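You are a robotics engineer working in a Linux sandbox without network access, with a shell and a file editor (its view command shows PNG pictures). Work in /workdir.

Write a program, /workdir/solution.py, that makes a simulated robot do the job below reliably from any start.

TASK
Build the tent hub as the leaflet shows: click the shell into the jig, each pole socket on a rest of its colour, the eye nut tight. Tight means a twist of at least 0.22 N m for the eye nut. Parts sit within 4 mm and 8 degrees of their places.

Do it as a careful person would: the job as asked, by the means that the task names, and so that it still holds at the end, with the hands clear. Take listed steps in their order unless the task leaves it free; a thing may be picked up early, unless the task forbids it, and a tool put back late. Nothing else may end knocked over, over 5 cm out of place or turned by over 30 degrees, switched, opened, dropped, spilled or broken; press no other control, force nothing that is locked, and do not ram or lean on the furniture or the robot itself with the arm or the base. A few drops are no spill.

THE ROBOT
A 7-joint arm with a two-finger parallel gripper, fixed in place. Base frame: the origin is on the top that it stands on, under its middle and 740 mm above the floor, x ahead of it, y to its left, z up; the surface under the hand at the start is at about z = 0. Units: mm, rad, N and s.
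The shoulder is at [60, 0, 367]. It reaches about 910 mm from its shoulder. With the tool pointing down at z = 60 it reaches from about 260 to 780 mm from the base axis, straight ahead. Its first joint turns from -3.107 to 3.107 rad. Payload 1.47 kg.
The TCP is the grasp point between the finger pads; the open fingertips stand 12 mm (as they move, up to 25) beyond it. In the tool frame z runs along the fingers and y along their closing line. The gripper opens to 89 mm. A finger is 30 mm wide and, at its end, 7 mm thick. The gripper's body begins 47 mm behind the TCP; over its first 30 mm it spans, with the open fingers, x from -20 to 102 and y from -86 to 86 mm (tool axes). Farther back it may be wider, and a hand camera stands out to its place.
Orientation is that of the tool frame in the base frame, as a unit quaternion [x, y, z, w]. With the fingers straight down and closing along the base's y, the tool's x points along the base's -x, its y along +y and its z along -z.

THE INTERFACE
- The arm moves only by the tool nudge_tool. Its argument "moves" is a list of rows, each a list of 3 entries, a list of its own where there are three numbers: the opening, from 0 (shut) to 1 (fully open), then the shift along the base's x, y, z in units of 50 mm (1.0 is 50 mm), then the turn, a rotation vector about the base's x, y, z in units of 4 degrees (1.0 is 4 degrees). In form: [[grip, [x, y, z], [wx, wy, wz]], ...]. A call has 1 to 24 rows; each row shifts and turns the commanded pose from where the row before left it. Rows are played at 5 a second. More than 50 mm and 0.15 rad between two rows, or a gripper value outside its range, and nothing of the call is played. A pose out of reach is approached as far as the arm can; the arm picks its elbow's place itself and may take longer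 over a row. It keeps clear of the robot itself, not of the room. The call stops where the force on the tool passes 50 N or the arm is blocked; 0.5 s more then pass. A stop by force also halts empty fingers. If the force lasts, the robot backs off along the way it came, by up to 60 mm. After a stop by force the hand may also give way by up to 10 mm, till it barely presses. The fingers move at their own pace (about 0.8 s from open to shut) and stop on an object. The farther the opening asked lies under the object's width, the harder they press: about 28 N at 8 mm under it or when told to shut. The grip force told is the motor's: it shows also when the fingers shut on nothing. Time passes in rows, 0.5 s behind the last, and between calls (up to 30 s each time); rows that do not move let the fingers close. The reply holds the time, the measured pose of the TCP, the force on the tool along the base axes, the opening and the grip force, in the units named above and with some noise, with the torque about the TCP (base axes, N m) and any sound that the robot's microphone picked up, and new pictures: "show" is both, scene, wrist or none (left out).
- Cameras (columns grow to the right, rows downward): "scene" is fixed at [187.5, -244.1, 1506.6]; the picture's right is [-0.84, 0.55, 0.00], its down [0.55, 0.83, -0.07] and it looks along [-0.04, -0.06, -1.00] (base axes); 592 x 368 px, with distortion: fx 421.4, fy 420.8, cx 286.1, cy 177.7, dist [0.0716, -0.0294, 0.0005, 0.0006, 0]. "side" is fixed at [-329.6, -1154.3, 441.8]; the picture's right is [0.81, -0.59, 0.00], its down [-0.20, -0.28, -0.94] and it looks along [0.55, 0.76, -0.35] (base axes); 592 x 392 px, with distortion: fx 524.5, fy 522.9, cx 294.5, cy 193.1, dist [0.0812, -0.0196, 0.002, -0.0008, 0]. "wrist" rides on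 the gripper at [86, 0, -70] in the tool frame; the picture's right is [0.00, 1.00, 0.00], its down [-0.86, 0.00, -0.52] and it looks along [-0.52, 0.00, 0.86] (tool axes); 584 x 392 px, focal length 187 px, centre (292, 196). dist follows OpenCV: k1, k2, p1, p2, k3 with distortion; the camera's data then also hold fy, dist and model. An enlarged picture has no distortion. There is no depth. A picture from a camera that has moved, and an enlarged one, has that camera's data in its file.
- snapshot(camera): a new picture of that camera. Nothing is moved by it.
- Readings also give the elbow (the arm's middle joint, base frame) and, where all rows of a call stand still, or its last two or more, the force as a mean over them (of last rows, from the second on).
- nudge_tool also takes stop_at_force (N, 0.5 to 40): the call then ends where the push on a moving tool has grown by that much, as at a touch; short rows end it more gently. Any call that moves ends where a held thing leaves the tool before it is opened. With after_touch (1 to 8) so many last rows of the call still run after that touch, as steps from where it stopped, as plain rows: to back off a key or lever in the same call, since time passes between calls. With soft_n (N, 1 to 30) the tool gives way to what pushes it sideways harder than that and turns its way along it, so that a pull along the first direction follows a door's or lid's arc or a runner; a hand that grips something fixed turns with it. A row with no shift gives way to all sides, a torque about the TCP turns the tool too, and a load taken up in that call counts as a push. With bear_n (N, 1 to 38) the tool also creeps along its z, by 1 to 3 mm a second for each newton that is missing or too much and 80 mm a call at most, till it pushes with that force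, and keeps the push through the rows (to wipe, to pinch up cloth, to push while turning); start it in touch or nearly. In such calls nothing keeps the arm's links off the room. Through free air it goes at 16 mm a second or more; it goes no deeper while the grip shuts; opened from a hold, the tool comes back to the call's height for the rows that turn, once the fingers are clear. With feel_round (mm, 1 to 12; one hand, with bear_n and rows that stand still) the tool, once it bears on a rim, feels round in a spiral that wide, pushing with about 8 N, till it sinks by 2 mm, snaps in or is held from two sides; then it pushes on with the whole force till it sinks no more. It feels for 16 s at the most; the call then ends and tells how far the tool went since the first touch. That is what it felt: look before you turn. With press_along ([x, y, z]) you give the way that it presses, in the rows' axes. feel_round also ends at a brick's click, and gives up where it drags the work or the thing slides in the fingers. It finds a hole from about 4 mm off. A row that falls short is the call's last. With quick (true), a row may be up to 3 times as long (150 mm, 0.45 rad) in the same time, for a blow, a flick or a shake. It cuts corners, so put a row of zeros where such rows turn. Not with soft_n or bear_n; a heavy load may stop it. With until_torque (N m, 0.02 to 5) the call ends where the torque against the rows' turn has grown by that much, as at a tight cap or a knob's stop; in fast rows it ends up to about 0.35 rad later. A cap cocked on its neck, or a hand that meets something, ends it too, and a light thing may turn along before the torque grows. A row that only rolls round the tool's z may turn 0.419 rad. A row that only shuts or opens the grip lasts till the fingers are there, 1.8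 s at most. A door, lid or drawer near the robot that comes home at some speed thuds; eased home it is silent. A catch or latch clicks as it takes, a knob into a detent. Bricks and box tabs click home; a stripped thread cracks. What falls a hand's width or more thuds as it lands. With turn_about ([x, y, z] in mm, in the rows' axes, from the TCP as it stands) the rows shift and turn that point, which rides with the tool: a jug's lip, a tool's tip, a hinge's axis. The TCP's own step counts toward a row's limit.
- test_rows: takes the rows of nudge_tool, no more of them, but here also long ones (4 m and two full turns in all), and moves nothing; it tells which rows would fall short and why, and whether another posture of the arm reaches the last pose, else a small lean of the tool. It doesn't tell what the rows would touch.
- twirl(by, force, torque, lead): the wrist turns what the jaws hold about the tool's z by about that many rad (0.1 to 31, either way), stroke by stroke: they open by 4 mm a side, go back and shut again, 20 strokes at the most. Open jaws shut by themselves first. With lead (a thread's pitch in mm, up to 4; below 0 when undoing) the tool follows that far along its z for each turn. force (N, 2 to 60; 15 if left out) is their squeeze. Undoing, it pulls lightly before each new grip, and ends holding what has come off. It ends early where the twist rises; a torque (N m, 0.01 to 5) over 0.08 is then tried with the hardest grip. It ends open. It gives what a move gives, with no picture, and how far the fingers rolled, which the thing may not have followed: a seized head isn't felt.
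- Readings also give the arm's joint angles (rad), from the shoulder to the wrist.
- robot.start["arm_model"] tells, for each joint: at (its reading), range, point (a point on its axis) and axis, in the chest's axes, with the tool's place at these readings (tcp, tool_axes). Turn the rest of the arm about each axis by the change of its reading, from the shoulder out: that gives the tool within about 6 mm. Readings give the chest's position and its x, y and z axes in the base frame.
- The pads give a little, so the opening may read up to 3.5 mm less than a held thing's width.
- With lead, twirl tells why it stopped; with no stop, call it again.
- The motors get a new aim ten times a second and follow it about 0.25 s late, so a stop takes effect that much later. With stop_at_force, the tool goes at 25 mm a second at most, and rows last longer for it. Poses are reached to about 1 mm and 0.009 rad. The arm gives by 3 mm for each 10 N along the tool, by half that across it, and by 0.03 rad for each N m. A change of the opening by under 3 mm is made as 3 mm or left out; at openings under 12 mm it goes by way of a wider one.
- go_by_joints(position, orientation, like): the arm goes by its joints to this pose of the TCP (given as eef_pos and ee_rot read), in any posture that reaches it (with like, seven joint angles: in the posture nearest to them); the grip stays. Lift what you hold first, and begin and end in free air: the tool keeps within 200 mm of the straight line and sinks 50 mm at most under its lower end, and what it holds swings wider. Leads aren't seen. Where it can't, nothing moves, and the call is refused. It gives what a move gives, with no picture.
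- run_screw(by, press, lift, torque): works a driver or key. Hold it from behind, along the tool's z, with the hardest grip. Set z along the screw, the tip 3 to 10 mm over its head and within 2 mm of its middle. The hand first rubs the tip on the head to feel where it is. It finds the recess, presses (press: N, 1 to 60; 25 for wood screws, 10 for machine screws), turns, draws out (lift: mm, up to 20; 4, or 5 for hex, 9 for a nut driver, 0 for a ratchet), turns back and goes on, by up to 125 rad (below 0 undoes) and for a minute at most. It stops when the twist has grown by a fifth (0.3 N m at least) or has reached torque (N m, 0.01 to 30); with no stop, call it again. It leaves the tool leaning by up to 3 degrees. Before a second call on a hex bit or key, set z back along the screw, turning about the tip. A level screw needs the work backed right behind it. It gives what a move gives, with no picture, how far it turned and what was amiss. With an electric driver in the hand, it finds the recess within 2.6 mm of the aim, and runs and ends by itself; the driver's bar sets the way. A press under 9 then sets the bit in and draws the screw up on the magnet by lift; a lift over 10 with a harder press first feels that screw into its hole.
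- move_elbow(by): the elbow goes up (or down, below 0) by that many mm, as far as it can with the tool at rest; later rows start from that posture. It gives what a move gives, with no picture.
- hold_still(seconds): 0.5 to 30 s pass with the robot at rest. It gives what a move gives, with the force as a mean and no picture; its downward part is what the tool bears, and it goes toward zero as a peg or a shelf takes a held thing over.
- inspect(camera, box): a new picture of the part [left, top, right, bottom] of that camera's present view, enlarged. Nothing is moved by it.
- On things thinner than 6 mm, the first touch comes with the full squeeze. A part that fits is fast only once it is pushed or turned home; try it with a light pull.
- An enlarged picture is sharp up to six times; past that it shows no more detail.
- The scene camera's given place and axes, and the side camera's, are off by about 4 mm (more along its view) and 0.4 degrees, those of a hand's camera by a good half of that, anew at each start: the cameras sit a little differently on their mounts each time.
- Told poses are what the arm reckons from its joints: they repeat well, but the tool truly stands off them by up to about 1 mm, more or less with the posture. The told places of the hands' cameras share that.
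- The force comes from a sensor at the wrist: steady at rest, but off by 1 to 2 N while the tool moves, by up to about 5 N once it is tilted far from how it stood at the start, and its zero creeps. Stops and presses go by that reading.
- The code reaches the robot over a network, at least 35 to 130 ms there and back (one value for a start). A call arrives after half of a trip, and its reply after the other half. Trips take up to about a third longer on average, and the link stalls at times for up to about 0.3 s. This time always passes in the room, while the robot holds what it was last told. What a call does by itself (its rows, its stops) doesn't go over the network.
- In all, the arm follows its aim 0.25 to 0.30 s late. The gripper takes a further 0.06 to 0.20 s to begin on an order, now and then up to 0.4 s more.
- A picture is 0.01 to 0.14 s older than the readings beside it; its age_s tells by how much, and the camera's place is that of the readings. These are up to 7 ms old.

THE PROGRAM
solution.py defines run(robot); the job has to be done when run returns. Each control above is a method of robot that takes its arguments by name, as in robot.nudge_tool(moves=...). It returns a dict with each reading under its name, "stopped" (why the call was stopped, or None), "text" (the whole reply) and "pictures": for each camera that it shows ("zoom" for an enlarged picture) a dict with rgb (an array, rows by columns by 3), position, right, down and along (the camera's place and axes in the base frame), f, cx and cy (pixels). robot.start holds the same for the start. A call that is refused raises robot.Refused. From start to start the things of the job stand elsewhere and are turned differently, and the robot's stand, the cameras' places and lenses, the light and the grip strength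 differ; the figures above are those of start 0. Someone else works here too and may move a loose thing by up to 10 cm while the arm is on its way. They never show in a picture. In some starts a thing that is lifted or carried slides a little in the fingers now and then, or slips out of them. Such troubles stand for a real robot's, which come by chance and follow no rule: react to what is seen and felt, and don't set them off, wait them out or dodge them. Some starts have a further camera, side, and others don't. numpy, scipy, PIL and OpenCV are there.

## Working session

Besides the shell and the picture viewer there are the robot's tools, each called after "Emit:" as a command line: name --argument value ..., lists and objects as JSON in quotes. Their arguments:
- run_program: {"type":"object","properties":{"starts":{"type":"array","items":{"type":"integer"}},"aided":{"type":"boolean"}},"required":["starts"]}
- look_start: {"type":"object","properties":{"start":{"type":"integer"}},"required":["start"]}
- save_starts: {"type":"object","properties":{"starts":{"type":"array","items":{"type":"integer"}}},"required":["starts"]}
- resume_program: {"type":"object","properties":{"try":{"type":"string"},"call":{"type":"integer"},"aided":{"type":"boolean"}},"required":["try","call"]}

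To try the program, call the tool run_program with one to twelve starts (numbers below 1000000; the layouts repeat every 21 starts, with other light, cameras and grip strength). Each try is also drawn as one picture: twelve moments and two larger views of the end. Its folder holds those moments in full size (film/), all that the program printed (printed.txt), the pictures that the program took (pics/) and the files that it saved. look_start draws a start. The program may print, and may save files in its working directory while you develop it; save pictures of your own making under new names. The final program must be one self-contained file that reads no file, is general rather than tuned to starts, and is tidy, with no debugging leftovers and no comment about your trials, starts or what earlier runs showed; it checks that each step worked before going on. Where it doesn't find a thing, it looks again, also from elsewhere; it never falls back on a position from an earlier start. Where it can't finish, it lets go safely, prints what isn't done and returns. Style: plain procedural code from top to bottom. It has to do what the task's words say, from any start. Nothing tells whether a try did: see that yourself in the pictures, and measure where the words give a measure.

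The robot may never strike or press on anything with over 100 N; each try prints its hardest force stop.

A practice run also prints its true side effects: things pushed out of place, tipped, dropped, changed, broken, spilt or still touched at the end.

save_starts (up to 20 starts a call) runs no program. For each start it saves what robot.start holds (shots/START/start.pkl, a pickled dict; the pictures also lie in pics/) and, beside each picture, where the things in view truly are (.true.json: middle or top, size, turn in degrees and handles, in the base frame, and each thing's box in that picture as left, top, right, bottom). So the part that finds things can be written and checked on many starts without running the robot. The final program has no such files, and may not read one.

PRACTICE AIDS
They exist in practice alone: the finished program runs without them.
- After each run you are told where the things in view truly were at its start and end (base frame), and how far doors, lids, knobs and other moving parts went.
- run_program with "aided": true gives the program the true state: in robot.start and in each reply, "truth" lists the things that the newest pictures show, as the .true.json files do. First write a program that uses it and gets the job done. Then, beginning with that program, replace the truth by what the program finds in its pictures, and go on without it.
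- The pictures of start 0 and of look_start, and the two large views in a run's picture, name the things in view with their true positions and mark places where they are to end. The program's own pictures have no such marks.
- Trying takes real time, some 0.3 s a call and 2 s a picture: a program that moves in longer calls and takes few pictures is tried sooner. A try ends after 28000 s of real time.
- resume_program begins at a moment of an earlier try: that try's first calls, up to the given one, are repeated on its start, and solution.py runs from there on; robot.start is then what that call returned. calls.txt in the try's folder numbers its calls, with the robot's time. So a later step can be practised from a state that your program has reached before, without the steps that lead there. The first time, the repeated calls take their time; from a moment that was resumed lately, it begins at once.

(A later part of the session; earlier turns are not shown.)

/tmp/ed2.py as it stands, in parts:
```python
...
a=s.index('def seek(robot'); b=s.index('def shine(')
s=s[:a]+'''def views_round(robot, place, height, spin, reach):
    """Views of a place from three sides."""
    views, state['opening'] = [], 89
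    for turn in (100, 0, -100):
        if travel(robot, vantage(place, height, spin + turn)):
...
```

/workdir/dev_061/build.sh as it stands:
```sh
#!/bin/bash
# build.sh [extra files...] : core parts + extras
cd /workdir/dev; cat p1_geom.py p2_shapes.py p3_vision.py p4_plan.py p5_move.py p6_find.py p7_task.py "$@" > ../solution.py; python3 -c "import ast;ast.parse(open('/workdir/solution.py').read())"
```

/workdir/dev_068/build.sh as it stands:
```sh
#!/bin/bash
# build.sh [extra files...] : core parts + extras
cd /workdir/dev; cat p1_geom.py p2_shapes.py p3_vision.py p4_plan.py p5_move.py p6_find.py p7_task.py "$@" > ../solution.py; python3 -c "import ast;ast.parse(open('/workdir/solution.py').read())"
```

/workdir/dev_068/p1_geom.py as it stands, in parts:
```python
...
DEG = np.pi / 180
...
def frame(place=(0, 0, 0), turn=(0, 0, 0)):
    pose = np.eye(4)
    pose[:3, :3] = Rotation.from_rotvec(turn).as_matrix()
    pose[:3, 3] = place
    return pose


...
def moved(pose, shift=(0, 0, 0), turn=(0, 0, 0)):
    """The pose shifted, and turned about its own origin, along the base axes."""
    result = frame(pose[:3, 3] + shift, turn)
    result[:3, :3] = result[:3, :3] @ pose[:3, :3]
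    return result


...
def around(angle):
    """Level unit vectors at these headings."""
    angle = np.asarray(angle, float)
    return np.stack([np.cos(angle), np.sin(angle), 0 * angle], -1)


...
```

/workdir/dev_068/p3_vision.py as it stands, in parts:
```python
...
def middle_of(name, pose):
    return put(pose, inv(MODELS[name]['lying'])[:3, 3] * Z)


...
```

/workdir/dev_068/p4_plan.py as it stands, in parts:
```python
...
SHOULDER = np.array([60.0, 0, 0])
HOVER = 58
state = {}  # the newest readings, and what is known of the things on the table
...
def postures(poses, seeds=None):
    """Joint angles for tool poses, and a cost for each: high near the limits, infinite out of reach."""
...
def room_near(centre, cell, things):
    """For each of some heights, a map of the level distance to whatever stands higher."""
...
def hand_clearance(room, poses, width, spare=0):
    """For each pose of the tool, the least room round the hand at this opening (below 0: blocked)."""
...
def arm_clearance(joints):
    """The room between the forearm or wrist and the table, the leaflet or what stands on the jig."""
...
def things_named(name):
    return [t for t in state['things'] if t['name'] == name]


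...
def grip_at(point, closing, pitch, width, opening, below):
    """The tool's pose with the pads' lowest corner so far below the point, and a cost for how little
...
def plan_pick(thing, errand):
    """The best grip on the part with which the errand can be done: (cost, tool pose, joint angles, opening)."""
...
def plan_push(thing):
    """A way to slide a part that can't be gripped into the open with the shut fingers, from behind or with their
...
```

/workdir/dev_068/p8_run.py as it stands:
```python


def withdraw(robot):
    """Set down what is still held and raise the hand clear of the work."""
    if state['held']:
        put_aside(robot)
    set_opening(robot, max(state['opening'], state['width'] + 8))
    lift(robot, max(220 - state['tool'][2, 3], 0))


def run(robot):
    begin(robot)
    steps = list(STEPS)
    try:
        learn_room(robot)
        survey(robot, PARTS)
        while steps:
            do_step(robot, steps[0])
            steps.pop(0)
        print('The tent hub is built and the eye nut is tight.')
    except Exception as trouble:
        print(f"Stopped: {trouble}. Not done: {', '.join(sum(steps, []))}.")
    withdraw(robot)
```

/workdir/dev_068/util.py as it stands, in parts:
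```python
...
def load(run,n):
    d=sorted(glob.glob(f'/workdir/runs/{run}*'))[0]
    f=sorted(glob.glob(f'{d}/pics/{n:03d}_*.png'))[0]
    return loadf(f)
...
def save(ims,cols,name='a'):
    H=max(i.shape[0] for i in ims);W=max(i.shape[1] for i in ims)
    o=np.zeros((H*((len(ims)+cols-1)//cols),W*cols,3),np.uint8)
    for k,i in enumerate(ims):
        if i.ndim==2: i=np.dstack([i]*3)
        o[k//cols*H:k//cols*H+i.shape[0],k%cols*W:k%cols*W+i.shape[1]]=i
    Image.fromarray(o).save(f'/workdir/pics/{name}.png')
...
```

```bash
cd /workdir; cat dev/p4_plan.py
```

```text
# ---------------------------------------------------------------- the arm's reach and the room around it

SHOULDER = np.array([60.0, 0, 0])
HOVER = 58
state = {}  # the newest readings, and what is known of the things on the table


def frames(places, turns):
    poses = np.tile(np.eye(4), (len(turns), 1, 1))
    poses[:, :3, :3] = Rotation.from_rotvec(turns).as_matrix()
    poses[:, :3, 3] = places
    return poses


def put_all(poses, points):
    return points @ poses[:, :3, :3].transpose(0, 2, 1) + poses[:, None, :3, 3]


def arm_at(joints):
    """For rows of joint angles: the tool's pose, and a point on each joint's axis and its direction."""
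    arm, pose, points, axes = state['arm'], np.tile(state['chest'], (len(joints), 1, 1)), [], []
    for angles, at, point, axis in zip(joints.T, arm['at'], arm['point'], arm['axis']):
        points.append(pose[:, :3, :3] @ point + pose[:, :3, 3])
        axes.append(pose[:, :3, :3] @ axis)
        pose = pose @ frames(point, np.outer(angles - at, axis)) @ frame(-np.array(point))
    tool = frame(arm['tcp'], Rotation.from_matrix(np.transpose(arm['tool_axes'])).as_rotvec())
    return pose @ tool, np.stack(points, 1), np.stack(axes, 1)


def postures(poses, seeds=None):
    """Joint angles for tool poses, and a cost for each: high near the limits, infinite out of reach."""
    low, high = np.transpose(state['arm']['range'])
    joints = np.zeros((len(poses), 7)) + ([0, 0.4, 0, 2.1, 0, 0.6, 0] if seeds is None else seeds)
    if seeds is None:
        joints[:, 0] = heading((poses[:, :3, 3] - 200 * poses[:, :3, 2] - SHOULDER).T)
        joints[:, 6] = np.angle(np.exp(1j * (joints[:, 0] - heading(poses[:, :3, 1].T) - np.pi / 2)))
    for turn in range(30):
        tool, points, axes = arm_at(joints)
        error = np.hstack([(poses[:, :3, 3] - tool[:, :3, 3]) / 300,
                           Rotation.from_matrix(poses[:, :3, :3] @ tool[:, :3, :3].transpose(0, 2, 1)).as_rotvec()])
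        slopes = np.dstack([np.cross(axes, tool[:, None, :3, 3] - points) / 300, axes])
        square = slopes.transpose(0, 2, 1) @ slopes
        pull = -joints * [0, 0, 0.2, 0, 0.2, 0, 0] * (turn < 20 and seeds is None)
        rest = error[..., None] - slopes.transpose(0, 2, 1) @ pull[..., None]
        step = pull + (slopes @ np.linalg.solve(square + 0.002 * np.eye(6), rest))[..., 0]
        joints = np.clip(joints + step / np.maximum(np.abs(step).max(1, keepdims=True) / 0.4, 1),
                         low + 0.08, high - 0.08)
    strain = np.column_stack([-0.6 - joints[:, 1], 0.9 - joints[:, 3], joints[:, 3] - 2.75, np.abs(joints[:, 4]) - 1,
                              np.abs(joints[:, 2]) - 0.35, 0.3 * (np.abs(joints[:, 6]) - 1.6),
                              8 * (0.1 - np.linalg.eigvalsh(square)[:, 0].clip(0) ** 0.5)])
    return joints, np.where(np.abs(error).max(1) < 0.002, ((strain.clip(0) / 0.3) ** 2).sum(1), np.inf)


def room_near(centre, cell, things):
    """For each of some heights, a map of the level distance to whatever stands higher."""
    origin = centre[:2] - 256 * cell
    solids = [put(t['pose'], s['corners']) for t in things for s in MODELS[t['name']]['shape']]
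    solids = [c for c in solids if np.all(c[:, :2].max(0) > origin) and np.all(c[:, :2].min(0) < origin + 512 * cell)]
    levels = np.unique([0, *range(20, 140, 12), *range(140, 280, 30),
                        *(np.ceil(c[:, 2].max() * 2 - 0.01) / 2 for c in solids)]).clip(0)
    maps = [np.zeros((512, 512), np.float32)]
    for level in levels:
        free = np.ones((512, 512), np.uint8)
        for corners in solids:
            above = corners[:, 2] > level + 0.01
            if above.any():
                high, low = corners[above, None], corners[~above]
                cut = low + (level - low[:, 2:]) / (high[..., 2:] - low[:, 2:]) * (high - low)
                points = np.vstack([corners[above], cut.reshape(-1, 3)])[:, :2]
                cv2.fillConvexPoly(free, cv2.convexHull(np.int32(np.round((points - origin) / cell))), 0)
        maps.append(cv2.distanceTransform(free, cv2.DIST_L2, 3).clip(0, 999) * cell)
    return dict(origin=origin, cell=cell, levels=levels, maps=np.array(maps))


def clearance(room, points, margins):
    """For each row of points, the least room to the side beyond their margins (below 0: blocked)."""
    cells = np.round((points[..., :2] - room['origin']) / room['cell']).astype(int).clip(0, 511)
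    column, row = np.moveaxis(cells, -1, 0)
    return (room['maps'][np.searchsorted(room['levels'], points[..., 2] - margins), row, column] - margins).min(-1)


def hand_clearance(room, poses, width, spare=0):
    """For each pose of the tool, the least room round the hand at this opening (below 0: blocked)."""
    points = []
    for s in hand_shape(width):
        points += [np.linspace(a, b, 10) for a, b in s['lines']]
        points += [(s['corners'] + s['corners'][:, None]).reshape(-1, 3) / 2]
    points = np.unique(np.vstack(points).round(1), axis=0)
    margins = 1 + spare + 0.07 * (fingertip(width) - points[:, 2])
    return clearance(room, put_all(poses, points), margins)


def arm_clearance(joints):
    """The room between the forearm or wrist and the table, the leaflet or what stands on the jig."""
    points = arm_at(joints)[1]
    points = np.concatenate([np.linspace(points[:, a], points[:, b], 7, axis=1) for a, b in ((3, 5), (5, 6))], axis=1)
    room = points[..., 2] - 25
    for thing in state['things']:
        if thing['name'] in ('leaflet', 'shell'):
            room = np.minimum(room, depth(MODELS[thing['name']]['shape'], put(inv(thing['pose']), points)))
    return room.min(1) - 70


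def outward(place):
    return unit((place - SHOULDER) * [1, 1, 0])


def radius(places):
    return np.linalg.norm((places - SHOULDER)[..., :2], axis=-1)


def things_named(name):
    return [t for t in state['things'] if t['name'] == name]


def others(thing):
    return [t for t in state['things'] if t is not thing]


def close_to(poses, pose, angle, distance):
    return np.abs((poses - pose)[:, :3] / [angle, angle, angle, distance]).max((1, 2)) < 1


def tried_before(poses):
    """A cost for tool poses that are much like those of earlier grips and pushes."""
    return 4 * sum(close_to(poses, pose, 0.2, 10) for pose in state['tried'])


def rated(poses, costs, room, width, spare=0):
    """Tool poses that are clear and in reach, as (cost, index, joints), the cheapest first."""
    free = hand_clearance(room, poses, width, spare)
    costs = costs + np.where(free < 0, np.inf, 3 / (1 + free.clip(0) / 1.5))
    for refused in state['refused']:
        costs[close_to(poses, refused, 0.15, 70)] = np.inf
    keep = np.flatnonzero(np.isfinite(costs))
    if not len(keep):
        return []
    joints, strain = postures(poses[keep])
    strain = np.maximum(strain, postures(poses[keep] + (frame(HOVER * Z) - np.eye(4)), joints)[1])
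    costs = costs[keep] + strain + np.where(arm_clearance(joints) < 0, np.inf, 0)
    return [(costs[i], keep[i], joints[i]) for i in np.argsort(costs) if np.isfinite(costs[i])]


def legs_between(ends, angles, bend):
    """Poses and joint angles from one end to the other, bent outward by so much, and so close together
    that the tool keeps its height between them."""
    bow = np.abs(arm_at(angles.mean(0)[None])[0][0] - ends.mean(0))[:3, 3] @ [0.15, 0.15, 1]
    angles = np.linspace(*angles, max(int(np.sqrt(bow / 35)) + 2, 4 if bend else 2))
    poses = arm_at(angles)[0]
    poses[:, 2, 3] = np.linspace(*ends[:, 2, 3], len(poses))
    poses[:, :3, 3] += bend * np.sin(np.linspace(0, np.pi, len(poses)))[:, None] * outward(poses[:, :3, 3])
    poses[[0, -1]] = ends
    return poses, *postures(poses, angles)


def way_out(pose, height, out, low):
    """The corners of a way from the pose up to the height and, if it is near the robot, so far outward.
    With low, the outward part comes first."""
    up, away = max(height - pose[2, 3], 0) * Z, out * (radius(pose[:3, 3]) < 320) * outward(pose[:3, 3])
    return np.array([pose, moved(pose, away if low else up), moved(pose, up + away)])


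def route(goal, joints, load):
    """A low way to the goal: straight up, across in legs that the joints run, and straight down. Gives the
    poses of these three parts, or None. The load is points in the tool's axes."""
    start, things = state['tool'], others(state['held'])
    room, open_room = (room_near((start[:3, 3] + goal[:3, 3]) / 2, 4, some)
                       for some in (things, [t for t in things if t['name'] != 'stand']))
    near = radius(np.array([start[:3, 3], goal[:3, 3]])).min() < 320
    exits = [(0, 0), (70, 0), (130, 0), (70, 1), (130, 1)] if near else [(0, 0)]
    options = product((0, 15, 30, 45, 60, 80, 100, 125, 150, 180, 220, 270, 330), exits, (0, -90, 70, -190))
    for rise, (out, low), bend in sorted(options,
                                         key=lambda option: option[0] + 0.2 * option[1][0] + 0.6 * abs(option[2])):
        ways = np.array([way_out(pose, min(start[2, 3], goal[2, 3]) + rise, out, low) for pose in (start, goal)])
        straight = np.linspace(ways[:, :2], ways[:, 1:], 12)
        slides = np.vstack(straight[:, :, 1 - low])
        if min(hand_clearance(room, slides, state['width'], -3).min(),
               clearance(open_room, put_all(slides, load), 5).min(),
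               depth(MODELS['stand']['shape'], put_all(straight.reshape(-1, 4, 4)[2:], load)).min() - 3) < 0:
            continue
        angles, costs = postures(np.vstack([ways[:, 2], ways[:, 1]]), [state['joints'], joints] * 2)
        if np.isinf(costs[1::2]).any() or np.isinf(costs[::2]).any() and np.abs(ways[0, 2] - start).max() > 1:
            continue
        poses, angles, costs = legs_between(ways[:, 2], angles[:2], bend)
        path = np.vstack([np.linspace(a, b, 30) for a, b in zip(angles, angles[1:])])
        across = arm_at(path)[0]
        if np.isfinite(costs[1:]).all() and min(hand_clearance(room, across, state['width'], 10).min(),
                                                arm_clearance(path).min(),
                                                clearance(room, put_all(across, load), 14).min()) > 0:
            return ways[0, 1:], list(zip(poses[1:], angles[1:])), ways[1, 1::-1]
    return None


# ---------------------------------------------------------------- choosing grips and places

# Width between the pads, height of the grip on the part, and how far below that the fingers may reach.
GRIPS = {'shell': (13.8, 42, 9), 'buffer ring': (36, 13, 4.5), 'cover': (38, 12, 6), 'washer': (29.8, 5.5, 4),
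         'red socket': (17.8, 9, 7), 'blue socket': (17.8, 9, 7), 'eye nut': (38.8, 32, 5.8),
         'edgewise nut': (8, 32, 14), 'standing nut': (8, 32, 11)}
# How high the lower faces of the parts round the shell's post lie over the jig's underside.
STACK = {'shell': 4.2, 'buffer ring': 18.2, 'cover': 36.2, 'washer': 53.7, 'eye nut': 61.4}


def kind_of(thing):
    """The part's name, but another for the eye nut where its eye does not lie flat."""
    across, _, along = thing['pose'][2, :3] * (thing['name'] == 'eye nut')
    return 'standing nut' if along > 0.9 else 'edgewise nut' if abs(across) > 0.7 else thing['name']


def grip_at(point, closing, pitch, width, opening, below):
    """The tool's pose with the pads' lowest corner so far below the point, and a cost for how little
    of the pads bears on the part."""
    down = unit(np.cross(closing, np.cross(-Z, closing)))
    along = np.cos(pitch) * down + np.sin(pitch) * np.cross(closing, down)
    side = np.cross(closing, along)
    below -= (opening / 2 + 7) * abs(closing[2])
    inset = min(15.5, below / (abs(side[2]) + np.sqrt(2 * abs(side[2] * along[2])) + 1e-6))
    deep = (below - inset * abs(side[2])) / max(-along[2], 0.1)
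    pose = np.eye(4)
    pose[:3] = np.column_stack([side, closing, along,
                                point + np.sign(side[2]) * (15.5 - inset) * side - (fingertip(width) - deep) * along])
    return pose, (12 / deep + 6 / inset + 3 * (1 + along[2]) if deep > 1.8 else np.inf)


def grips_on(thing, opening):
    """All the ways to take a part where it lies: tool poses and their costs."""
    name, pose = kind_of(thing), thing['pose']
    width, height, below = GRIPS[name]
    pitches = np.arange(-42, 43, 7) * DEG
    if 'socket' in name:
        level = unit(np.cross(pose[:3, 2], Z))
        grips = [(put(pose, at * Z), side * put(frame(turn=roll * DEG * pose[:3, 2]), level), pitch, 0.1 * abs(at - 6))
                 for at in (-8, -1, 5, 10, 22, 34, 45) for side in (-1, 1)
                 for roll in (-10, -5, 0, 5, 10) for pitch in pitches]
    elif name == 'eye nut':
        grips = [(put(pose, height * Z), side * (around(heading(pose[:3, 0]) + turn * DEG) if turn else pose[:3, 0]),
                  pitch, 0.2 * abs(turn))
                 for side in (-1, 1) for turn in (-20, -10, 0, 10, 20) for pitch in np.arange(-64, 65, 4) * DEG]
    elif name == 'edgewise nut':
        grips = [(put(pose, height * Z), side * pose[:3, 1], pitch, 0)
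                 for side in (-1, 1) for pitch in np.arange(-64, 65, 4) * DEG]
    elif name == 'standing nut':
        grips = [(put(pose, height * Z), side * pose[:3, 1], pitch, 3 * abs(pitch))
                 for side in (-1, 1) for pitch in pitches]
    else:
        grips = [(put(pose, height * Z + aside * np.cross(way, Z)), pose[:3, :3] @ way, pitch, abs(aside) / 3)
                 for way in around(np.arange(36) * 10 * DEG)
                 for pitch, aside in [*product(pitches, [0]), (0, -8), (0, 8)]]
    poses, costs = zip(*(grip_at(*grip[:3], width, opening, below) for grip in grips))
    return np.array(poses), np.array(costs) + [grip[3] for grip in grips]


def seats_for(name):
    """The poses in which the part is in its place on the jig."""
    jig = things_named('jig')[0]['pose']
    if 'socket' not in name:
        return [jig @ frame(STACK[name] * Z)]
    seats = [jig @ frame(turn=angle * Z) @ frame([69, 0, 26], 91.5 * DEG * Y)
             for angle, colour in zip(SIXTHS, state['rests']) if colour == name]
    return [seat for seat in seats if all(np.linalg.norm((t['pose'] - seat)[:3, 3]) > 20
                                          for t in state['things'] if t.get('seated'))]


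def spun(poses, step):
    """Each of the poses, turned about its own axis in steps of so many degrees."""
    return np.array([pose @ frame(turn=angle * DEG * Z) for pose in poses for angle in range(0, 360, step)])


def free_spots(thing):
    """Places on the table, between the jig and where parts have lain, that have room around them."""
    jig = things_named('jig')[0]['pose'][:3, 3]
    spots = np.array([(jig + share * (place - jig)) * [1, 1, 0] for place in state['table'] for share in (1, 0.8, 0.6)])
    room = room_near(jig, 4, others(thing))
    free = clearance(room, spots[:, None] + 2 * Z, 0)
    cost = np.abs(radius(spots) - 490) / 60 + 150 / (free - MODELS[thing['name']]['size']).clip(1)
    return spots[np.argsort(cost)[:6]]


def targets_for(thing, errand):
    """The part's poses for an errand, their costs and the room around them. The errand is to 'seat' it,
    to 'stand' it up on the table or to 'shift' it to a free spot."""
    name = thing['name']
    if errand == 'seat':
        poses = spun(seats_for(name), {'shell': 60, 'red socket': 5, 'blue socket': 5}.get(name, 15))
        poses[:, 2, 3] += 8.5 * (name == 'buffer ring')
        return poses, np.zeros(len(poses)), room_near(poses[:, :3, 3].mean(0), 1, others(thing))
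    attitudes = [(resting_pose(thing), 0)]
    if errand == 'stand':
        attitudes = [(frame(12 * abs(np.sin(lean)) * Z, lean * X), 12 * abs(lean))
                     for lean in np.arange(-12, 13, 6) * DEG]
    poses, costs = map(np.array, zip(*[(frame(spot, turn * DEG * Z) @ attitude, cost + 0.3 * rank)
                                       for rank, spot in enumerate(free_spots(thing))
                                       for attitude, cost in attitudes for turn in range(0, 360, 20)]))
    if kind_of(thing) == 'eye nut' and errand == 'shift':
        pointing = (poses[:, :3, 2] * outward(poses[:, :3, 3])).sum(1)
        costs += 20 * (1 - np.abs(pointing)) + np.abs(radius(poses[:, :3, 3]) - 520 + 90 * pointing) / 40
    return poses, costs, room_near(poses[:, :3, 3].mean(0), 2.5, others(thing))


def resting_pose(thing):
    """The part as it would rest on the table at the origin, with the same side up."""
    lying = MODELS[thing['name']]['lying']
    up = thing['pose'][2, :3]
    if kind_of(thing) == 'standing nut':
        return np.eye(4)
    if kind_of(thing) == 'edgewise nut':
        return frame([0, 25, 12], 77 * DEG * X) @ frame(turn=np.sign(up[0]) * np.pi / 2 * Z)
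    if 'socket' in thing['name']:
        return lying @ frame(turn=(np.pi - heading(up)) * Z)
    return lying @ frame(turn=np.pi * Z * (up @ lying[2, :3] < 0))


def set_down_choices(width, grip, targets, spare=0):
    """Where the part, held with the tool at this pose in its own axes, can be let go:
    (cost, its pose, joint angles), the best first."""
    poses, costs, room = targets
    tools = poses @ grip
    keep = np.flatnonzero((tools[:, 2, 2] < -0.3) & (np.abs(tools[:, 2, 1]) < 0.35))
    costs = costs + 6 * (1 + tools[:, 2, 2]) + 30 * tools[:, 2, 1] ** 2
    return [(cost, poses[keep[i]], joints)
            for cost, i, joints in rated(tools[keep], costs[keep], room, width + 7, spare)]


def plan_pick(thing, errand):
    """The best grip on the part with which the errand can be done: (cost, tool pose, joint angles, opening)."""
    name, picks = kind_of(thing), []
    room, targets = room_near(thing['pose'][:3, 3], 1, others(thing)), targets_for(thing, errand)
    for extra, penalty in ((12, 0), (6.5, 1.5)):
        opening = GRIPS[name][0] + extra
        poses, costs = grips_on(thing, opening)
        costs += tried_before(poses) - 1.5 * close_to(poses, moved(state['tool'], -HOVER * Z), 0.28, 25)
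        picks += [(cost + penalty, poses[i], joints, opening) for cost, i, joints in rated(poses, costs, room, opening)]
    best, tried = (np.inf, None, None, None), []
    for cost, pose, joints, opening in sorted(picks, key=lambda pick: pick[0]):
        grip = inv(thing['pose']) @ pose
        kind = grip[:3, 1:].ravel() if name == 'eye nut' else grip[2, [0, 2, 3]]
        if cost + 0.5 > best[0]:
            break
        if not any(np.abs(kind - other).max() < 0.03 for other in tried):
            tried.append(kind)
            choices = set_down_choices(GRIPS[name][0], grip, targets)
            if choices and cost + 0.5 * choices[0][0] < best[0]:
                best = (cost + 0.5 * choices[0][0], pose, joints, opening)
    return best


def open_ways(thing, room, fixed_room):
    """The best level directions in which a part can slide into the open, as (cost, direction)."""
    name, pose = thing['name'], thing['pose']
    turns = np.array([0, 12, -12, 25, -25, 180, 192, 168, 205, 155] if 'socket' in name else range(0, 360, 15)) * DEG
    ways = []
    for way in around(heading(pose[:3, 2]) + turns):
        track = put(pose, MODELS[name]['painted']) + np.linspace(15, 55, 7)[:, None, None] * way
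        if clearance(fixed_room, track, 2).min() > 0:
            end = radius(track[-1].mean(0))
            ways.append((150 / (clearance(room, track[-1] * [1, 1, 0] + 4 * Z, 0) + 15)
                         + max(end - 650, 250 - end, 0) / 15, way))
    return sorted(ways, key=lambda option: option[0])[:8]


def plan_push(thing):
    """A way to slide a part that can't be gripped into the open with the shut fingers, from behind or with their
    tips on it or in its hole: (the tool's first pose, its joint angles, two further poses), or None."""
    name, pose = thing['name'], thing['pose']
    middle, corners, hole = middle_of(name, pose), put(pose, corners_of(name)), put(pose, GRIPS[name][1] * Z) - 3 * Z
    room, full_room, fixed_room = (room_near(middle, 1, things) for things in (
        others(thing), state['things'], [t for t in others(thing) if t['name'] not in GRIPS or t.get('seated')]))
    heights = [height for height in corners[:, 2].min() + np.array([3, 10, 14]) if height < middle[2] + 9]
    options, leans = [], [(0, 0), *product((18, 36), (0, -35, 35, 180))]
    for (cost, way), quarter, (lean, side) in product(open_ways(thing, room, fixed_room), range(4), leans):
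        along = unit(way @ pose[:3, 2] * pose[:3, 2] * [1, 1, 0]) if 'socket' in name else way
        tool = (frame(turn=lean * DEG * around(heading(outward(middle)) + (side - 90) * DEG))
                @ frame(turn=(heading(along) + quarter * np.pi / 2) * Z) @ frame(turn=np.pi * X))
        tips = put(tool, [(x, y, fingertip(0)) for x in (-15.5, 15.5) for y in (-7, 7)])
        tip = tips[tips[:, 2] < tips[:, 2].min() + 1].mean(0)
        rear = middle + along * ((corners - middle) @ along).min() + 20 * (way - along) * (quarter % 2)
        touches = [((rear - back * along) * [1, 1, 0] + height * Z, back,
                    lean / 10 + height / 10 + back / 20 - quarter % 2 / 2)
                   for height in heights for back in (14, 24, 34)]
        touches.append((hole, 0, abs(tool[2, 1]) * 3 + 3 * (0.6 - abs(tool[2, 0]))
                        if name == 'eye nut' else 8 + lean / 10))
        for point, back, extra in touches:
            first = moved(tool, point - tip)
            options.append((first, moved(first, 15 * Z * (back == 0)), moved(first, back * along),
                            moved(first, back * along + 45 * way), cost + extra))
    if not options:
        return None
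    firsts, touches, bends, lasts, costs = map(np.array, zip(*options))
    costs[hand_clearance(full_room, touches, 0) < 0] = np.inf
    for share in (0, 0.5, 1):
        costs[hand_clearance(fixed_room, bends + share * (lasts - bends), 0) < 0] = np.inf
    for _, i, joints in rated(firsts, costs + tried_before(firsts), room, 0):
        if np.isfinite(postures(lasts[i:i + 1], joints)[1][0]):
            return firsts[i], joints, bends[i], lasts[i]
    return None
```

```bash
cd /workdir; ls runs/070_start180/film; python3 - <<'EOF'
from PIL import Image
import glob,json
d='runs/070_start180/'
fs=[d+'pics/%s_zoom.png'%n for n in ('073','083','087','090','094')]+[f for f in sorted(glob.glob(d+'film/*')) if f.endswith('png') or f.endswith('jpg')][5:6]
ims=[Image.open(f).convert('RGB') for f in fs]
W=Image.new('RGB',(584*3,392*2))
for i,im in enumerate(ims): W.paste(im.resize((584,392)),(584*(i%3),392*(i//3)))
W.save('pics/a.png')
for f in fs[:5]:
    j=json.load(open(f[:-3]+'json')); print(f[-12:],{k:j[k] for k in j if k in('position','along','f')})
EOF
grep -n "def seek" -B42 -A42 dev/p6_find.py | sed -n 1,5p >/dev/null
```

```text
00_0s.png
01_43s.png
02_82s.png
03_111s.png
04_131s.png
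05_157s.png
06_187s.png
07_226s.png
08_269s.png
09_323s.png
10_393s.png
11_446s.png
073_zoom.png {'position': [816.9, -373.7, 203.9], 'along': [0.1625, -0.0966, -0.9819], 'f': 632.1}
083_zoom.png {'position': [814.9, -376.9, 204.1], 'along': [0.1193, -0.1432, -0.9824], 'f': 635.1}
087_zoom.png {'position': [584.1, -163.9, 261.7], 'along': [0.3437, -0.7372, -0.5817], 'f': 496.5}
090_zoom.png {'position': [613.5, -273.1, 328.7], 'along': [0.1629, -0.0785, -0.9836], 'f': 476.1}
094_zoom.png {'position': [508.7, -315.2, 261.9], 'along': [0.795, 0.1767, -0.5804], 'f': 496.5}
```

View /workdir/pics/a.png

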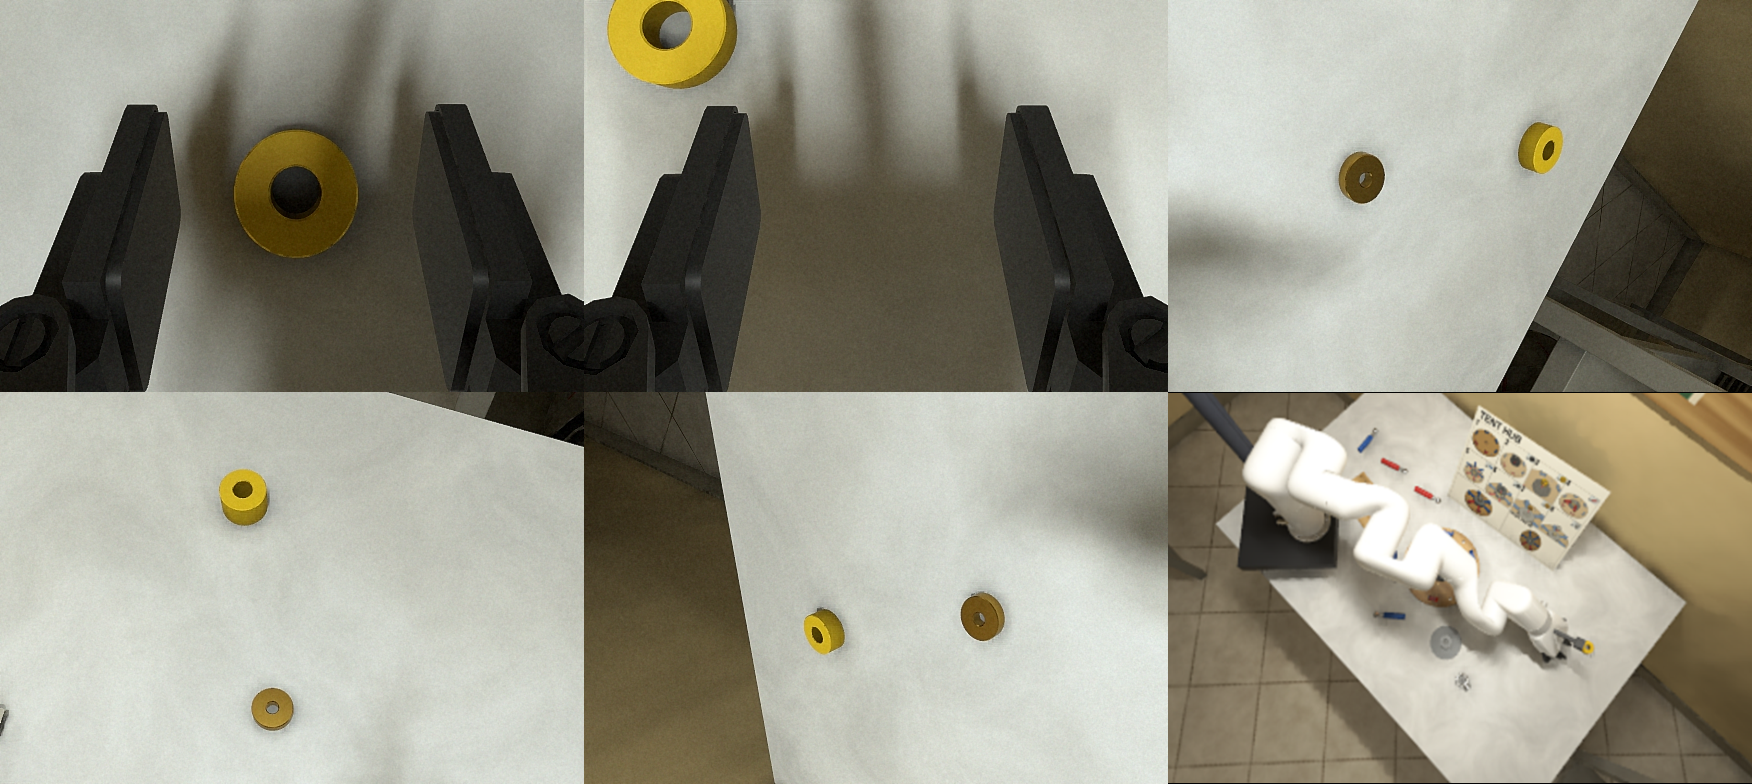

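```bash
cd /workdir; ls runs/068_start166/cp*.pkl | head -3; ls runs/068_start168/cp*; grep -n "def RESUME" -A14 dev/hooks.py; cat > dev/t_far.py <<'EOF'
import sys; sys.path.insert(0,'/workdir/dev')
import off
from off import *
s=pickle.load(open(sorted(glob.glob('/workdir/runs/068_start166/cp*.pkl'),key=lambda f:int(f.split('cp')[-1][:-4]))[1],'rb'))
state.update(s)
print([(t['name'],t['pose'][:3,3].round()) for t in state['things']])
print(np.array(state['arm']['range']))
for pitch in (35,42,49,56,63,70,77):
    out=[]
    for r in range(780,960,10):
        way=around(-0.41)
        p,c=grip_at(SHOULDER+r*way+13*Z, np.cross(Z,way), pitch*DEG, 36,48,4.5)
        if p[:3,2]@way<0: p,c=grip_at(SHOULDER+r*way+13*Z, np.cross(Z,way), -pitch*DEG, 36,48,4.5)
        if p[2,0]<0: p=p@frame(turn=np.pi*Z)
        j,st=postures(p[None]); j2,st2=postures(moved(p,HOVER*Z)[None],j)
        room=room_near(p[:3,3],1,[])
        out.append('%d:%s/%s'%(r,'%.0f'%st[0],'%.0f'%st2[0]) + ('h' if hand_clearance(room,p[None],48)[0]<0 else '')+('a' if arm_clearance(j)[0]<0 else ''))
    print(pitch,'c %.1f'%c,' '.join(out))
EOF
python3 dev/t_far.py; cat dev/p5_move.py
```

```text
runs/068_start166/cp102.pkl
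runs/068_start166/cp118.pkl
runs/068_start166/cp135.pkl
runs/068_start168/cp100.pkl
runs/068_start168/cp117.pkl
runs/068_start168/cp135.pkl
runs/068_start168/cp151.pkl
runs/068_start168/cp167.pkl
runs/068_start168/cp188.pkl
runs/068_start168/cp218.pkl
runs/068_start168/cp240.pkl
runs/068_start168/cp263.pkl
runs/068_start168/cp279.pkl
runs/068_start168/cp29.pkl
runs/068_start168/cp299.pkl
runs/068_start168/cp60.pkl
runs/068_start168/cp84.pkl
96:def RESUME(robot, path, at):
97-    state.clear(); state.update(_pickle.load(open(path, 'rb')))
98-    state['cameras'] = _pickle.load(open(path.rsplit('/', 1)[0] + '/cameras.pkl', 'rb'))
99-    _calls[0] = at + 1
100-    state.setdefault('tried', []); state.setdefault('clicked', True)
101-    if state.get("held") is None and robot.start["gripper_width"] < 10: state["opening"] = 0
102-    stay(robot)
[('stand', array([0., 0., 0.])), ('leaflet', array([567.,  57.,  -0.])), ('jig', array([383., -41.,  -0.])), ('socket rest', array([175., 157.,  -0.])), ('buffer ring', array([ 278., -208.,   -0.])), ('red socket', array([185., -69.,   9.])), ('blue socket', array([180.,  -6.,   9.])), ('blue socket', array([261., 237.,   9.])), ('blue socket', array([373., 138.,   9.])), ('washer', array([ 368., -252.,   -0.])), ('red socket', array([524.,  20.,   9.])), ('shell', array([383., -41.,   4.])), ('eye nut', array([ 388., -324.,   15.])), ('cover', array([ 632., -340.,    0.])), ('blue socket', array([296., 316.,   9.]))]
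[[-3.05  3.05]
 [-2.02  2.06]
 [-3.05  3.05]
 [-0.05  3.16]
 [-3.05  3.05]
 [-1.66  3.11]
 [-3.05  3.05]]
35 c 6.1 780:0/0 790:0/0 800:0/0 810:0/0 820:0/0 830:3/0 840:inf/1 850:inf/inf 860:inf/inf 870:inf/inf 880:inf/inf 890:inf/inf 900:inf/inf 910:inf/inf 920:inf/inf 930:inf/inf 940:inf/inf 950:inf/inf
42 c 6.3 780:0/0 790:0/0 800:0/0 810:0/0 820:0/0 830:0/0 840:1/0 850:inf/8 860:inf/9 870:inf/inf 880:inf/inf 890:inf/inf 900:inf/inf 910:inf/inf 920:inf/inf 930:inf/inf 940:inf/inf 950:inf/inf
49 c 6.4 780:0/0 790:0/0 800:0/0 810:0/0 820:0/0 830:0/0 840:0/0 850:3/0 860:inf/8 870:inf/9 880:inf/inf 890:inf/inf 900:inf/inf 910:inf/inf 920:inf/inf 930:inf/inf 940:inf/inf 950:inf/inf
56 c 6.5 780:0/0 790:0/0 800:0/0 810:0/0 820:0/0 830:0/0 840:0/0 850:2/0 860:inf/inf 870:inf/6 880:inf/inf 890:inf/inf 900:inf/inf 910:inf/inf 920:inf/inf 930:inf/inf 940:inf/inf 950:inf/inf
63 c 6.4 780:0/0a 790:0/0a 800:0/0a 810:0/0a 820:0/0a 830:0/0a 840:1/0a 850:inf/infa 860:inf/infa 870:inf/6a 880:inf/infa 890:inf/inf 900:inf/inf 910:inf/inf 920:inf/inf 930:inf/inf 940:inf/inf 950:inf/inf
70 c 6.3 780:0/0ha 790:0/0ha 800:0/0ha 810:0/0ha 820:0/0ha 830:1/0ha 840:inf/0ha 850:inf/0ha 860:inf/6h 870:inf/infha 880:inf/infha 890:inf/infha 900:inf/infha 910:inf/infha 920:inf/infha 930:inf/infha 940:inf/infh 950:inf/infh
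77 c 6.0 780:0/0ha 790:0/0ha 800:0/0ha 810:2/0ha 820:inf/infha 830:inf/0ha 840:inf/1ha 850:inf/infha 860:inf/infha 870:inf/infha 880:inf/infha 890:inf/infha 900:inf/infha 910:inf/infha 920:inf/infha 930:inf/infha 940:inf/infha 950:inf/infha


# ---------------------------------------------------------------- moving and looking

WRIST_CAMERA = (85.7, 0, -69.8)


def note(reply):
    """Keep a reply's readings, and whether the shell was last heard to snap in or to pop out."""
    tool = frame(reply['eef_pos'] + state['bias'], Rotation.from_quat(reply['ee_rot']).as_rotvec())
    heard = reply['text'].partition('heard:')[2]
    state.update(reply=reply, tool=tool, joints=np.array(reply['joint angles']), width=reply['gripper_width'],
                 force=np.array(reply['contact_force']),
                 clicked='snap' in heard or state['clicked'] and 'pop' not in heard)
    if reply['stopped']:
        state['aim'] = tool
    return reply


def move(robot, poses, step=30, swing=0.12, **options):
    """Go through the poses in straight rows. Tells whether the arm got through unstopped."""
    rows = []
    for pose in poses:
        shift, turn = gap(state['aim'], pose)
        count = int(np.ceil(max(np.linalg.norm(shift) / step, np.linalg.norm(turn) / swing) - 1e-3))
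        places = np.linspace(state['aim'][:3, 3], pose[:3, 3], count + 1).round(1)  # the arm takes steps of 0.1 mm
        rows += [[state['opening'] / 89, (way / 50).tolist(), (turn / count / 4 / DEG).tolist()]
                 for way in np.diff(places, axis=0)]
        state['aim'] = pose
    return not any(note(robot.nudge_tool(moves=rows[i:i + 24], **options))['stopped'] for i in range(0, len(rows), 24))


def stay(robot, count=1, **options):
    return note(robot.nudge_tool(moves=[[state['opening'] / 89, [0, 0, 0], [0, 0, 0]]] * count, **options))


def set_opening(robot, opening):
    state['opening'] = float(np.clip(opening, 0, 89))
    stay(robot)


def lift(robot, height, **options):
    return move(robot, [moved(state['aim'], height * Z)], **options)


def settle(robot, pose, point):
    """Correct small lags of the joints, so that the point, which rides with the tool, is over its place."""
    local = put(inv(pose), point)
    for _ in range(3):
        miss = point - put(state['tool'], local)
        if np.hypot(*miss[:2]) < 0.5 or not move(robot, [moved(state['aim'], 0.6 * miss * [1, 1, 0])]):
            return


def travel(robot, goal, joints=None):
    """Go to the goal round everything that is known. Tells whether the tool got there."""
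    held = state['held']
    load = put(inv(state['grip']), corners_of(held['name'])) if held else np.zeros((1, 3))
    way = route(goal, postures(goal[None])[0][0] if joints is None else joints, load)
    if way is None:
        state['refused'].append(goal)
        return False
    up, legs, down = way
    if np.abs(up[-1] - state['tool']).max() > 2 and not move(robot, up):
        return False
    for pose, angles in legs:
        try:
            note(robot.go_by_joints(position=(pose[:3, 3] - state['bias']).tolist(), like=angles.tolist(),
                                    orientation=Rotation.from_matrix(pose[:3, :3]).as_quat().tolist()))
        except robot.Refused:
            state['refused'].append(goal)
            return False
        if state['reply']['stopped']:
            return False
        state['aim'] = pose
    return move(robot, down)


def camera_view(camera):
    """Where a camera is now, as a view without a picture."""
    picture = state['cameras'][camera]
    pose = state['tool'] @ state['mount'] if camera == 'wrist' else axes_of(picture)
    return dict(pose=pose @ state['fix'][camera], f=picture['f'], centre=np.array([picture['cx'], picture['cy']]),
                size=np.array(picture['rgb'].shape[1::-1]), screens=[])


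def take(robot, camera, centre, zoom):
    """An enlarged view round a pixel of the camera."""
    size = camera_view(camera)['size']
    half = size / 2 / np.clip(zoom, 1, 6)
    centre = np.clip(centre, half, size - half)
    picture = robot.inspect(camera=camera,
                            box=np.round([*(centre - half), *(centre + half)]).tolist())['pictures']['zoom']
    screens = [(MODELS[t['name']]['shape'], t['pose']) for t in things_named('leaflet') + things_named('stand')]
    return view_of(picture, axes_of(picture) @ state['fix'][camera],
                   screens + [(hand_shape(state['width'])[1:], state['tool'])])


def look(robot, points, margin, camera='wrist'):
    """A view that holds the points and a margin round them."""
    whole = camera_view(camera)
    pixels = project(whole, points)
    span = np.ptp(pixels, axis=0) + 2 * margin / pixel_size(whole, points.mean(0))
    return take(robot, camera, (pixels.min(0) + pixels.max(0)) / 2, (whole['size'] / span).min())
```

```bash
cd /workdir; cp solution.py final_070.py; cat > solution.py <<'EOF'
def run(robot):
    s = robot.start
    print(s.get('eef_pos'), s.get('contact_force'), s.get('gripper_width'), s.get('stopped'))
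    robot.snapshot(camera='wrist')
EOF
```

```text
(no output)
```

Emit:
resume_program --try "070_start180" --call 61

```text
start 180: the program ran to its end; ended at 154 s after 1 calls; force stops 0; side effects: none; picture: runs/071_start180/film.png
truly, at the start (base frame, mm): buffer ring middle [806.0, -368.0, 9.0], turned 27.0 degrees; blue pole socket middle [209.0, 321.0, 9.0], turned -127.0 degrees; blue pole socket middle [289.0, -258.0, 9.0], turned -5.0 degrees; blue pole socket middle [237.0, -15.0, 17.0], turned -81.0 degrees; blue pole socket middle [303.0, -110.0, 9.0], turned 92.0 degrees; red pole socket middle [413.0, 122.0, 9.0], turned 150.0 degrees; red pole socket middle [301.0, 224.0, 9.0], turned 152.0 degrees; hub cover middle [462.0, -339.0, 9.0], turned 98.0 degrees; thick washer middle [724.0, -310.0, 4.0], turned 60.0 degrees; hub shell middle [640.0, -267.0, 33.0], turned 43.0 degrees; eye nut middle [510.0, -449.0, 9.0], turned -143.0 degrees; socket rest middle [225.0, 79.0, 9.0], turned -53.0 degrees; leaflet middle [702.0, 67.0, 133.0], turned -38.0 degrees
truly, at the end (base frame, mm): buffer ring middle [887.0, -364.0, 9.0], turned 35.0 degrees; blue pole socket middle [209.0, 321.0, 9.0], turned -127.0 degrees; blue pole socket middle [289.0, -258.0, 9.0], turned -5.0 degrees; blue pole socket middle [237.0, -15.0, 17.0], turned -81.0 degrees; blue pole socket middle [303.0, -110.0, 9.0], turned 92.0 degrees; red pole socket middle [413.0, 122.0, 9.0], turned 150.0 degrees; red pole socket middle [301.0, 224.0, 9.0], turned 152.0 degrees; hub cover middle [462.0, -339.0, 9.0], turned 98.0 degrees; thick washer middle [724.0, -310.0, 4.0], turned 60.0 degrees; hub shell middle [453.0, -113.0, 38.0], turned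 75.0 degrees; eye nut middle [510.0, -449.0, 9.0], turned -143.0 degrees; leaflet middle [702.0, 67.0, 133.0], turned -38.0 degrees
[802.4, -364.4, 57.0] [-0.3, -0.1, -0.2] 48.0 None
```

```bash
cd /workdir; cp final_070.py solution.py
```

```text
(no output)
```

```bash
cd /workdir; cat > dev/t_far2.py <<'EOF'
import sys; sys.path.insert(0,'/workdir/dev')
import off,copy
from off import *
src=open('/workdir/dev/p4_plan.py').read()
if len(sys.argv)>1:
    i=src.index('def grips_on'); j=src.index('def seats_for')
    exec(src[i:j].replace('np.arange(-42, 43, 7)','np.arange(-56, 57, 7)'),off.__dict__)
cps=sorted(glob.glob('/workdir/runs/068_start176/cp*.pkl'),key=lambda f:int(f.split('cp')[-1][:-4]))
for name,k in (('shell',0),('buffer ring',1),('red socket',2),('cover',8),('washer',9),('eye nut',10)):
    state.clear(); state.update(pickle.load(open(cps[k],'rb')))
    t=[t for t in things_named(name) if 'seated' not in t][0]
    out=[]
    for r in (800,830,840,850,860,875,890):
        m=middle_of(name,t['pose']); t['pose']=moved(t['pose'],(SHOULDER+r*around(-0.5)-m)*[1,1,0])
        t0=time.time()
        e='stand' if name=='eye nut' else 'seat'
        a,b=plan_pick(t,e),plan_pick(t,'shift')
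        s='%d: %.0f/%.0f'%(r,a[0],b[0])
        if np.isfinite(b[0]): s+='(%.0f)'%(np.arccos(-b[1][2,2])/DEG)
        else: s+=' push %s'%(plan_push(t) is not None)
        out.append(s)
    print(name,' | '.join(out),'%.1fs'%(time.time()-t0))
EOF
python3 dev/t_far2.py; python3 dev/t_far2.py wide
```

```text
shell 800: 3/3(28) | 830: 4/4(35) | 840: 5/5(42) | 850: 7/7(42) | 860: inf/inf push False | 875: inf/inf push False | 890: inf/inf push False 1.9s
buffer ring 800: 7/6(28) | 830: 7/7(42) | 840: 8/8(42) | 850: inf/inf push False | 860: inf/inf push False | 875: inf/inf push False | 890: inf/inf push False 2.0s
red socket 800: inf/inf push True | 830: inf/inf push True | 840: inf/inf push True | 850: inf/inf push True | 860: inf/inf push True | 875: inf/inf push False | 890: inf/inf push False 3.4s
cover 800: 5/5(28) | 830: 6/6(42) | 840: 7/7(42) | 850: inf/inf push False | 860: inf/inf push False | 875: inf/inf push False | 890: inf/inf push False 2.0s
washer 800: 7/7(28) | 830: 8/8(42) | 840: 10/10(42) | 850: inf/inf push False | 860: inf/inf push False | 875: inf/inf push False | 890: inf/inf push False 1.8s
eye nut 800: 7/5(28) | 830: 7/6(40) | 840: 7/7(44) | 850: 8/8(52) | 860: inf/inf push False | 875: inf/inf push False | 890: inf/inf push False 2.4s
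shell 800: 3/3(28) | 830: 4/4(35) | 840: 5/5(42) | 850: 5/5(49) | 860: 8/8(56) | 875: inf/inf push False | 890: inf/inf push False 2.0s
buffer ring 800: 7/6(28) | 830: 7/7(42) | 840: 8/8(49) | 850: 10/10(49) | 860: inf/inf push False | 875: inf/inf push False | 890: inf/inf push False 2.1s
red socket 800: inf/inf push True | 830: inf/inf push True | 840: inf/inf push True | 850: inf/inf push True | 860: inf/inf push True | 875: inf/inf push False | 890: inf/inf push False 3.7s
cover 800: 5/5(28) | 830: 6/6(42) | 840: 7/7(49) | 850: 11/11(56) | 860: inf/inf push False | 875: inf/inf push False | 890: inf/inf push False 2.1s
washer 800: 7/7(28) | 830: 8/8(42) | 840: 9/9(49) | 850: 17/17(56) | 860: inf/inf push False | 875: inf/inf push False | 890: inf/inf push False 2.2s
eye nut 800: 7/5(28) | 830: 7/6(40) | 840: 7/7(44) | 850: 8/8(52) | 860: inf/inf push False | 875: inf/inf push False | 890: inf/inf push False 2.5s
```

```bash
cd /workdir/dev; ./build.sh p8_run.py; cmp ../solution.py ../final_070.py && echo same; ./build.sh p8_run.py hooks.py
```

```text
same
```

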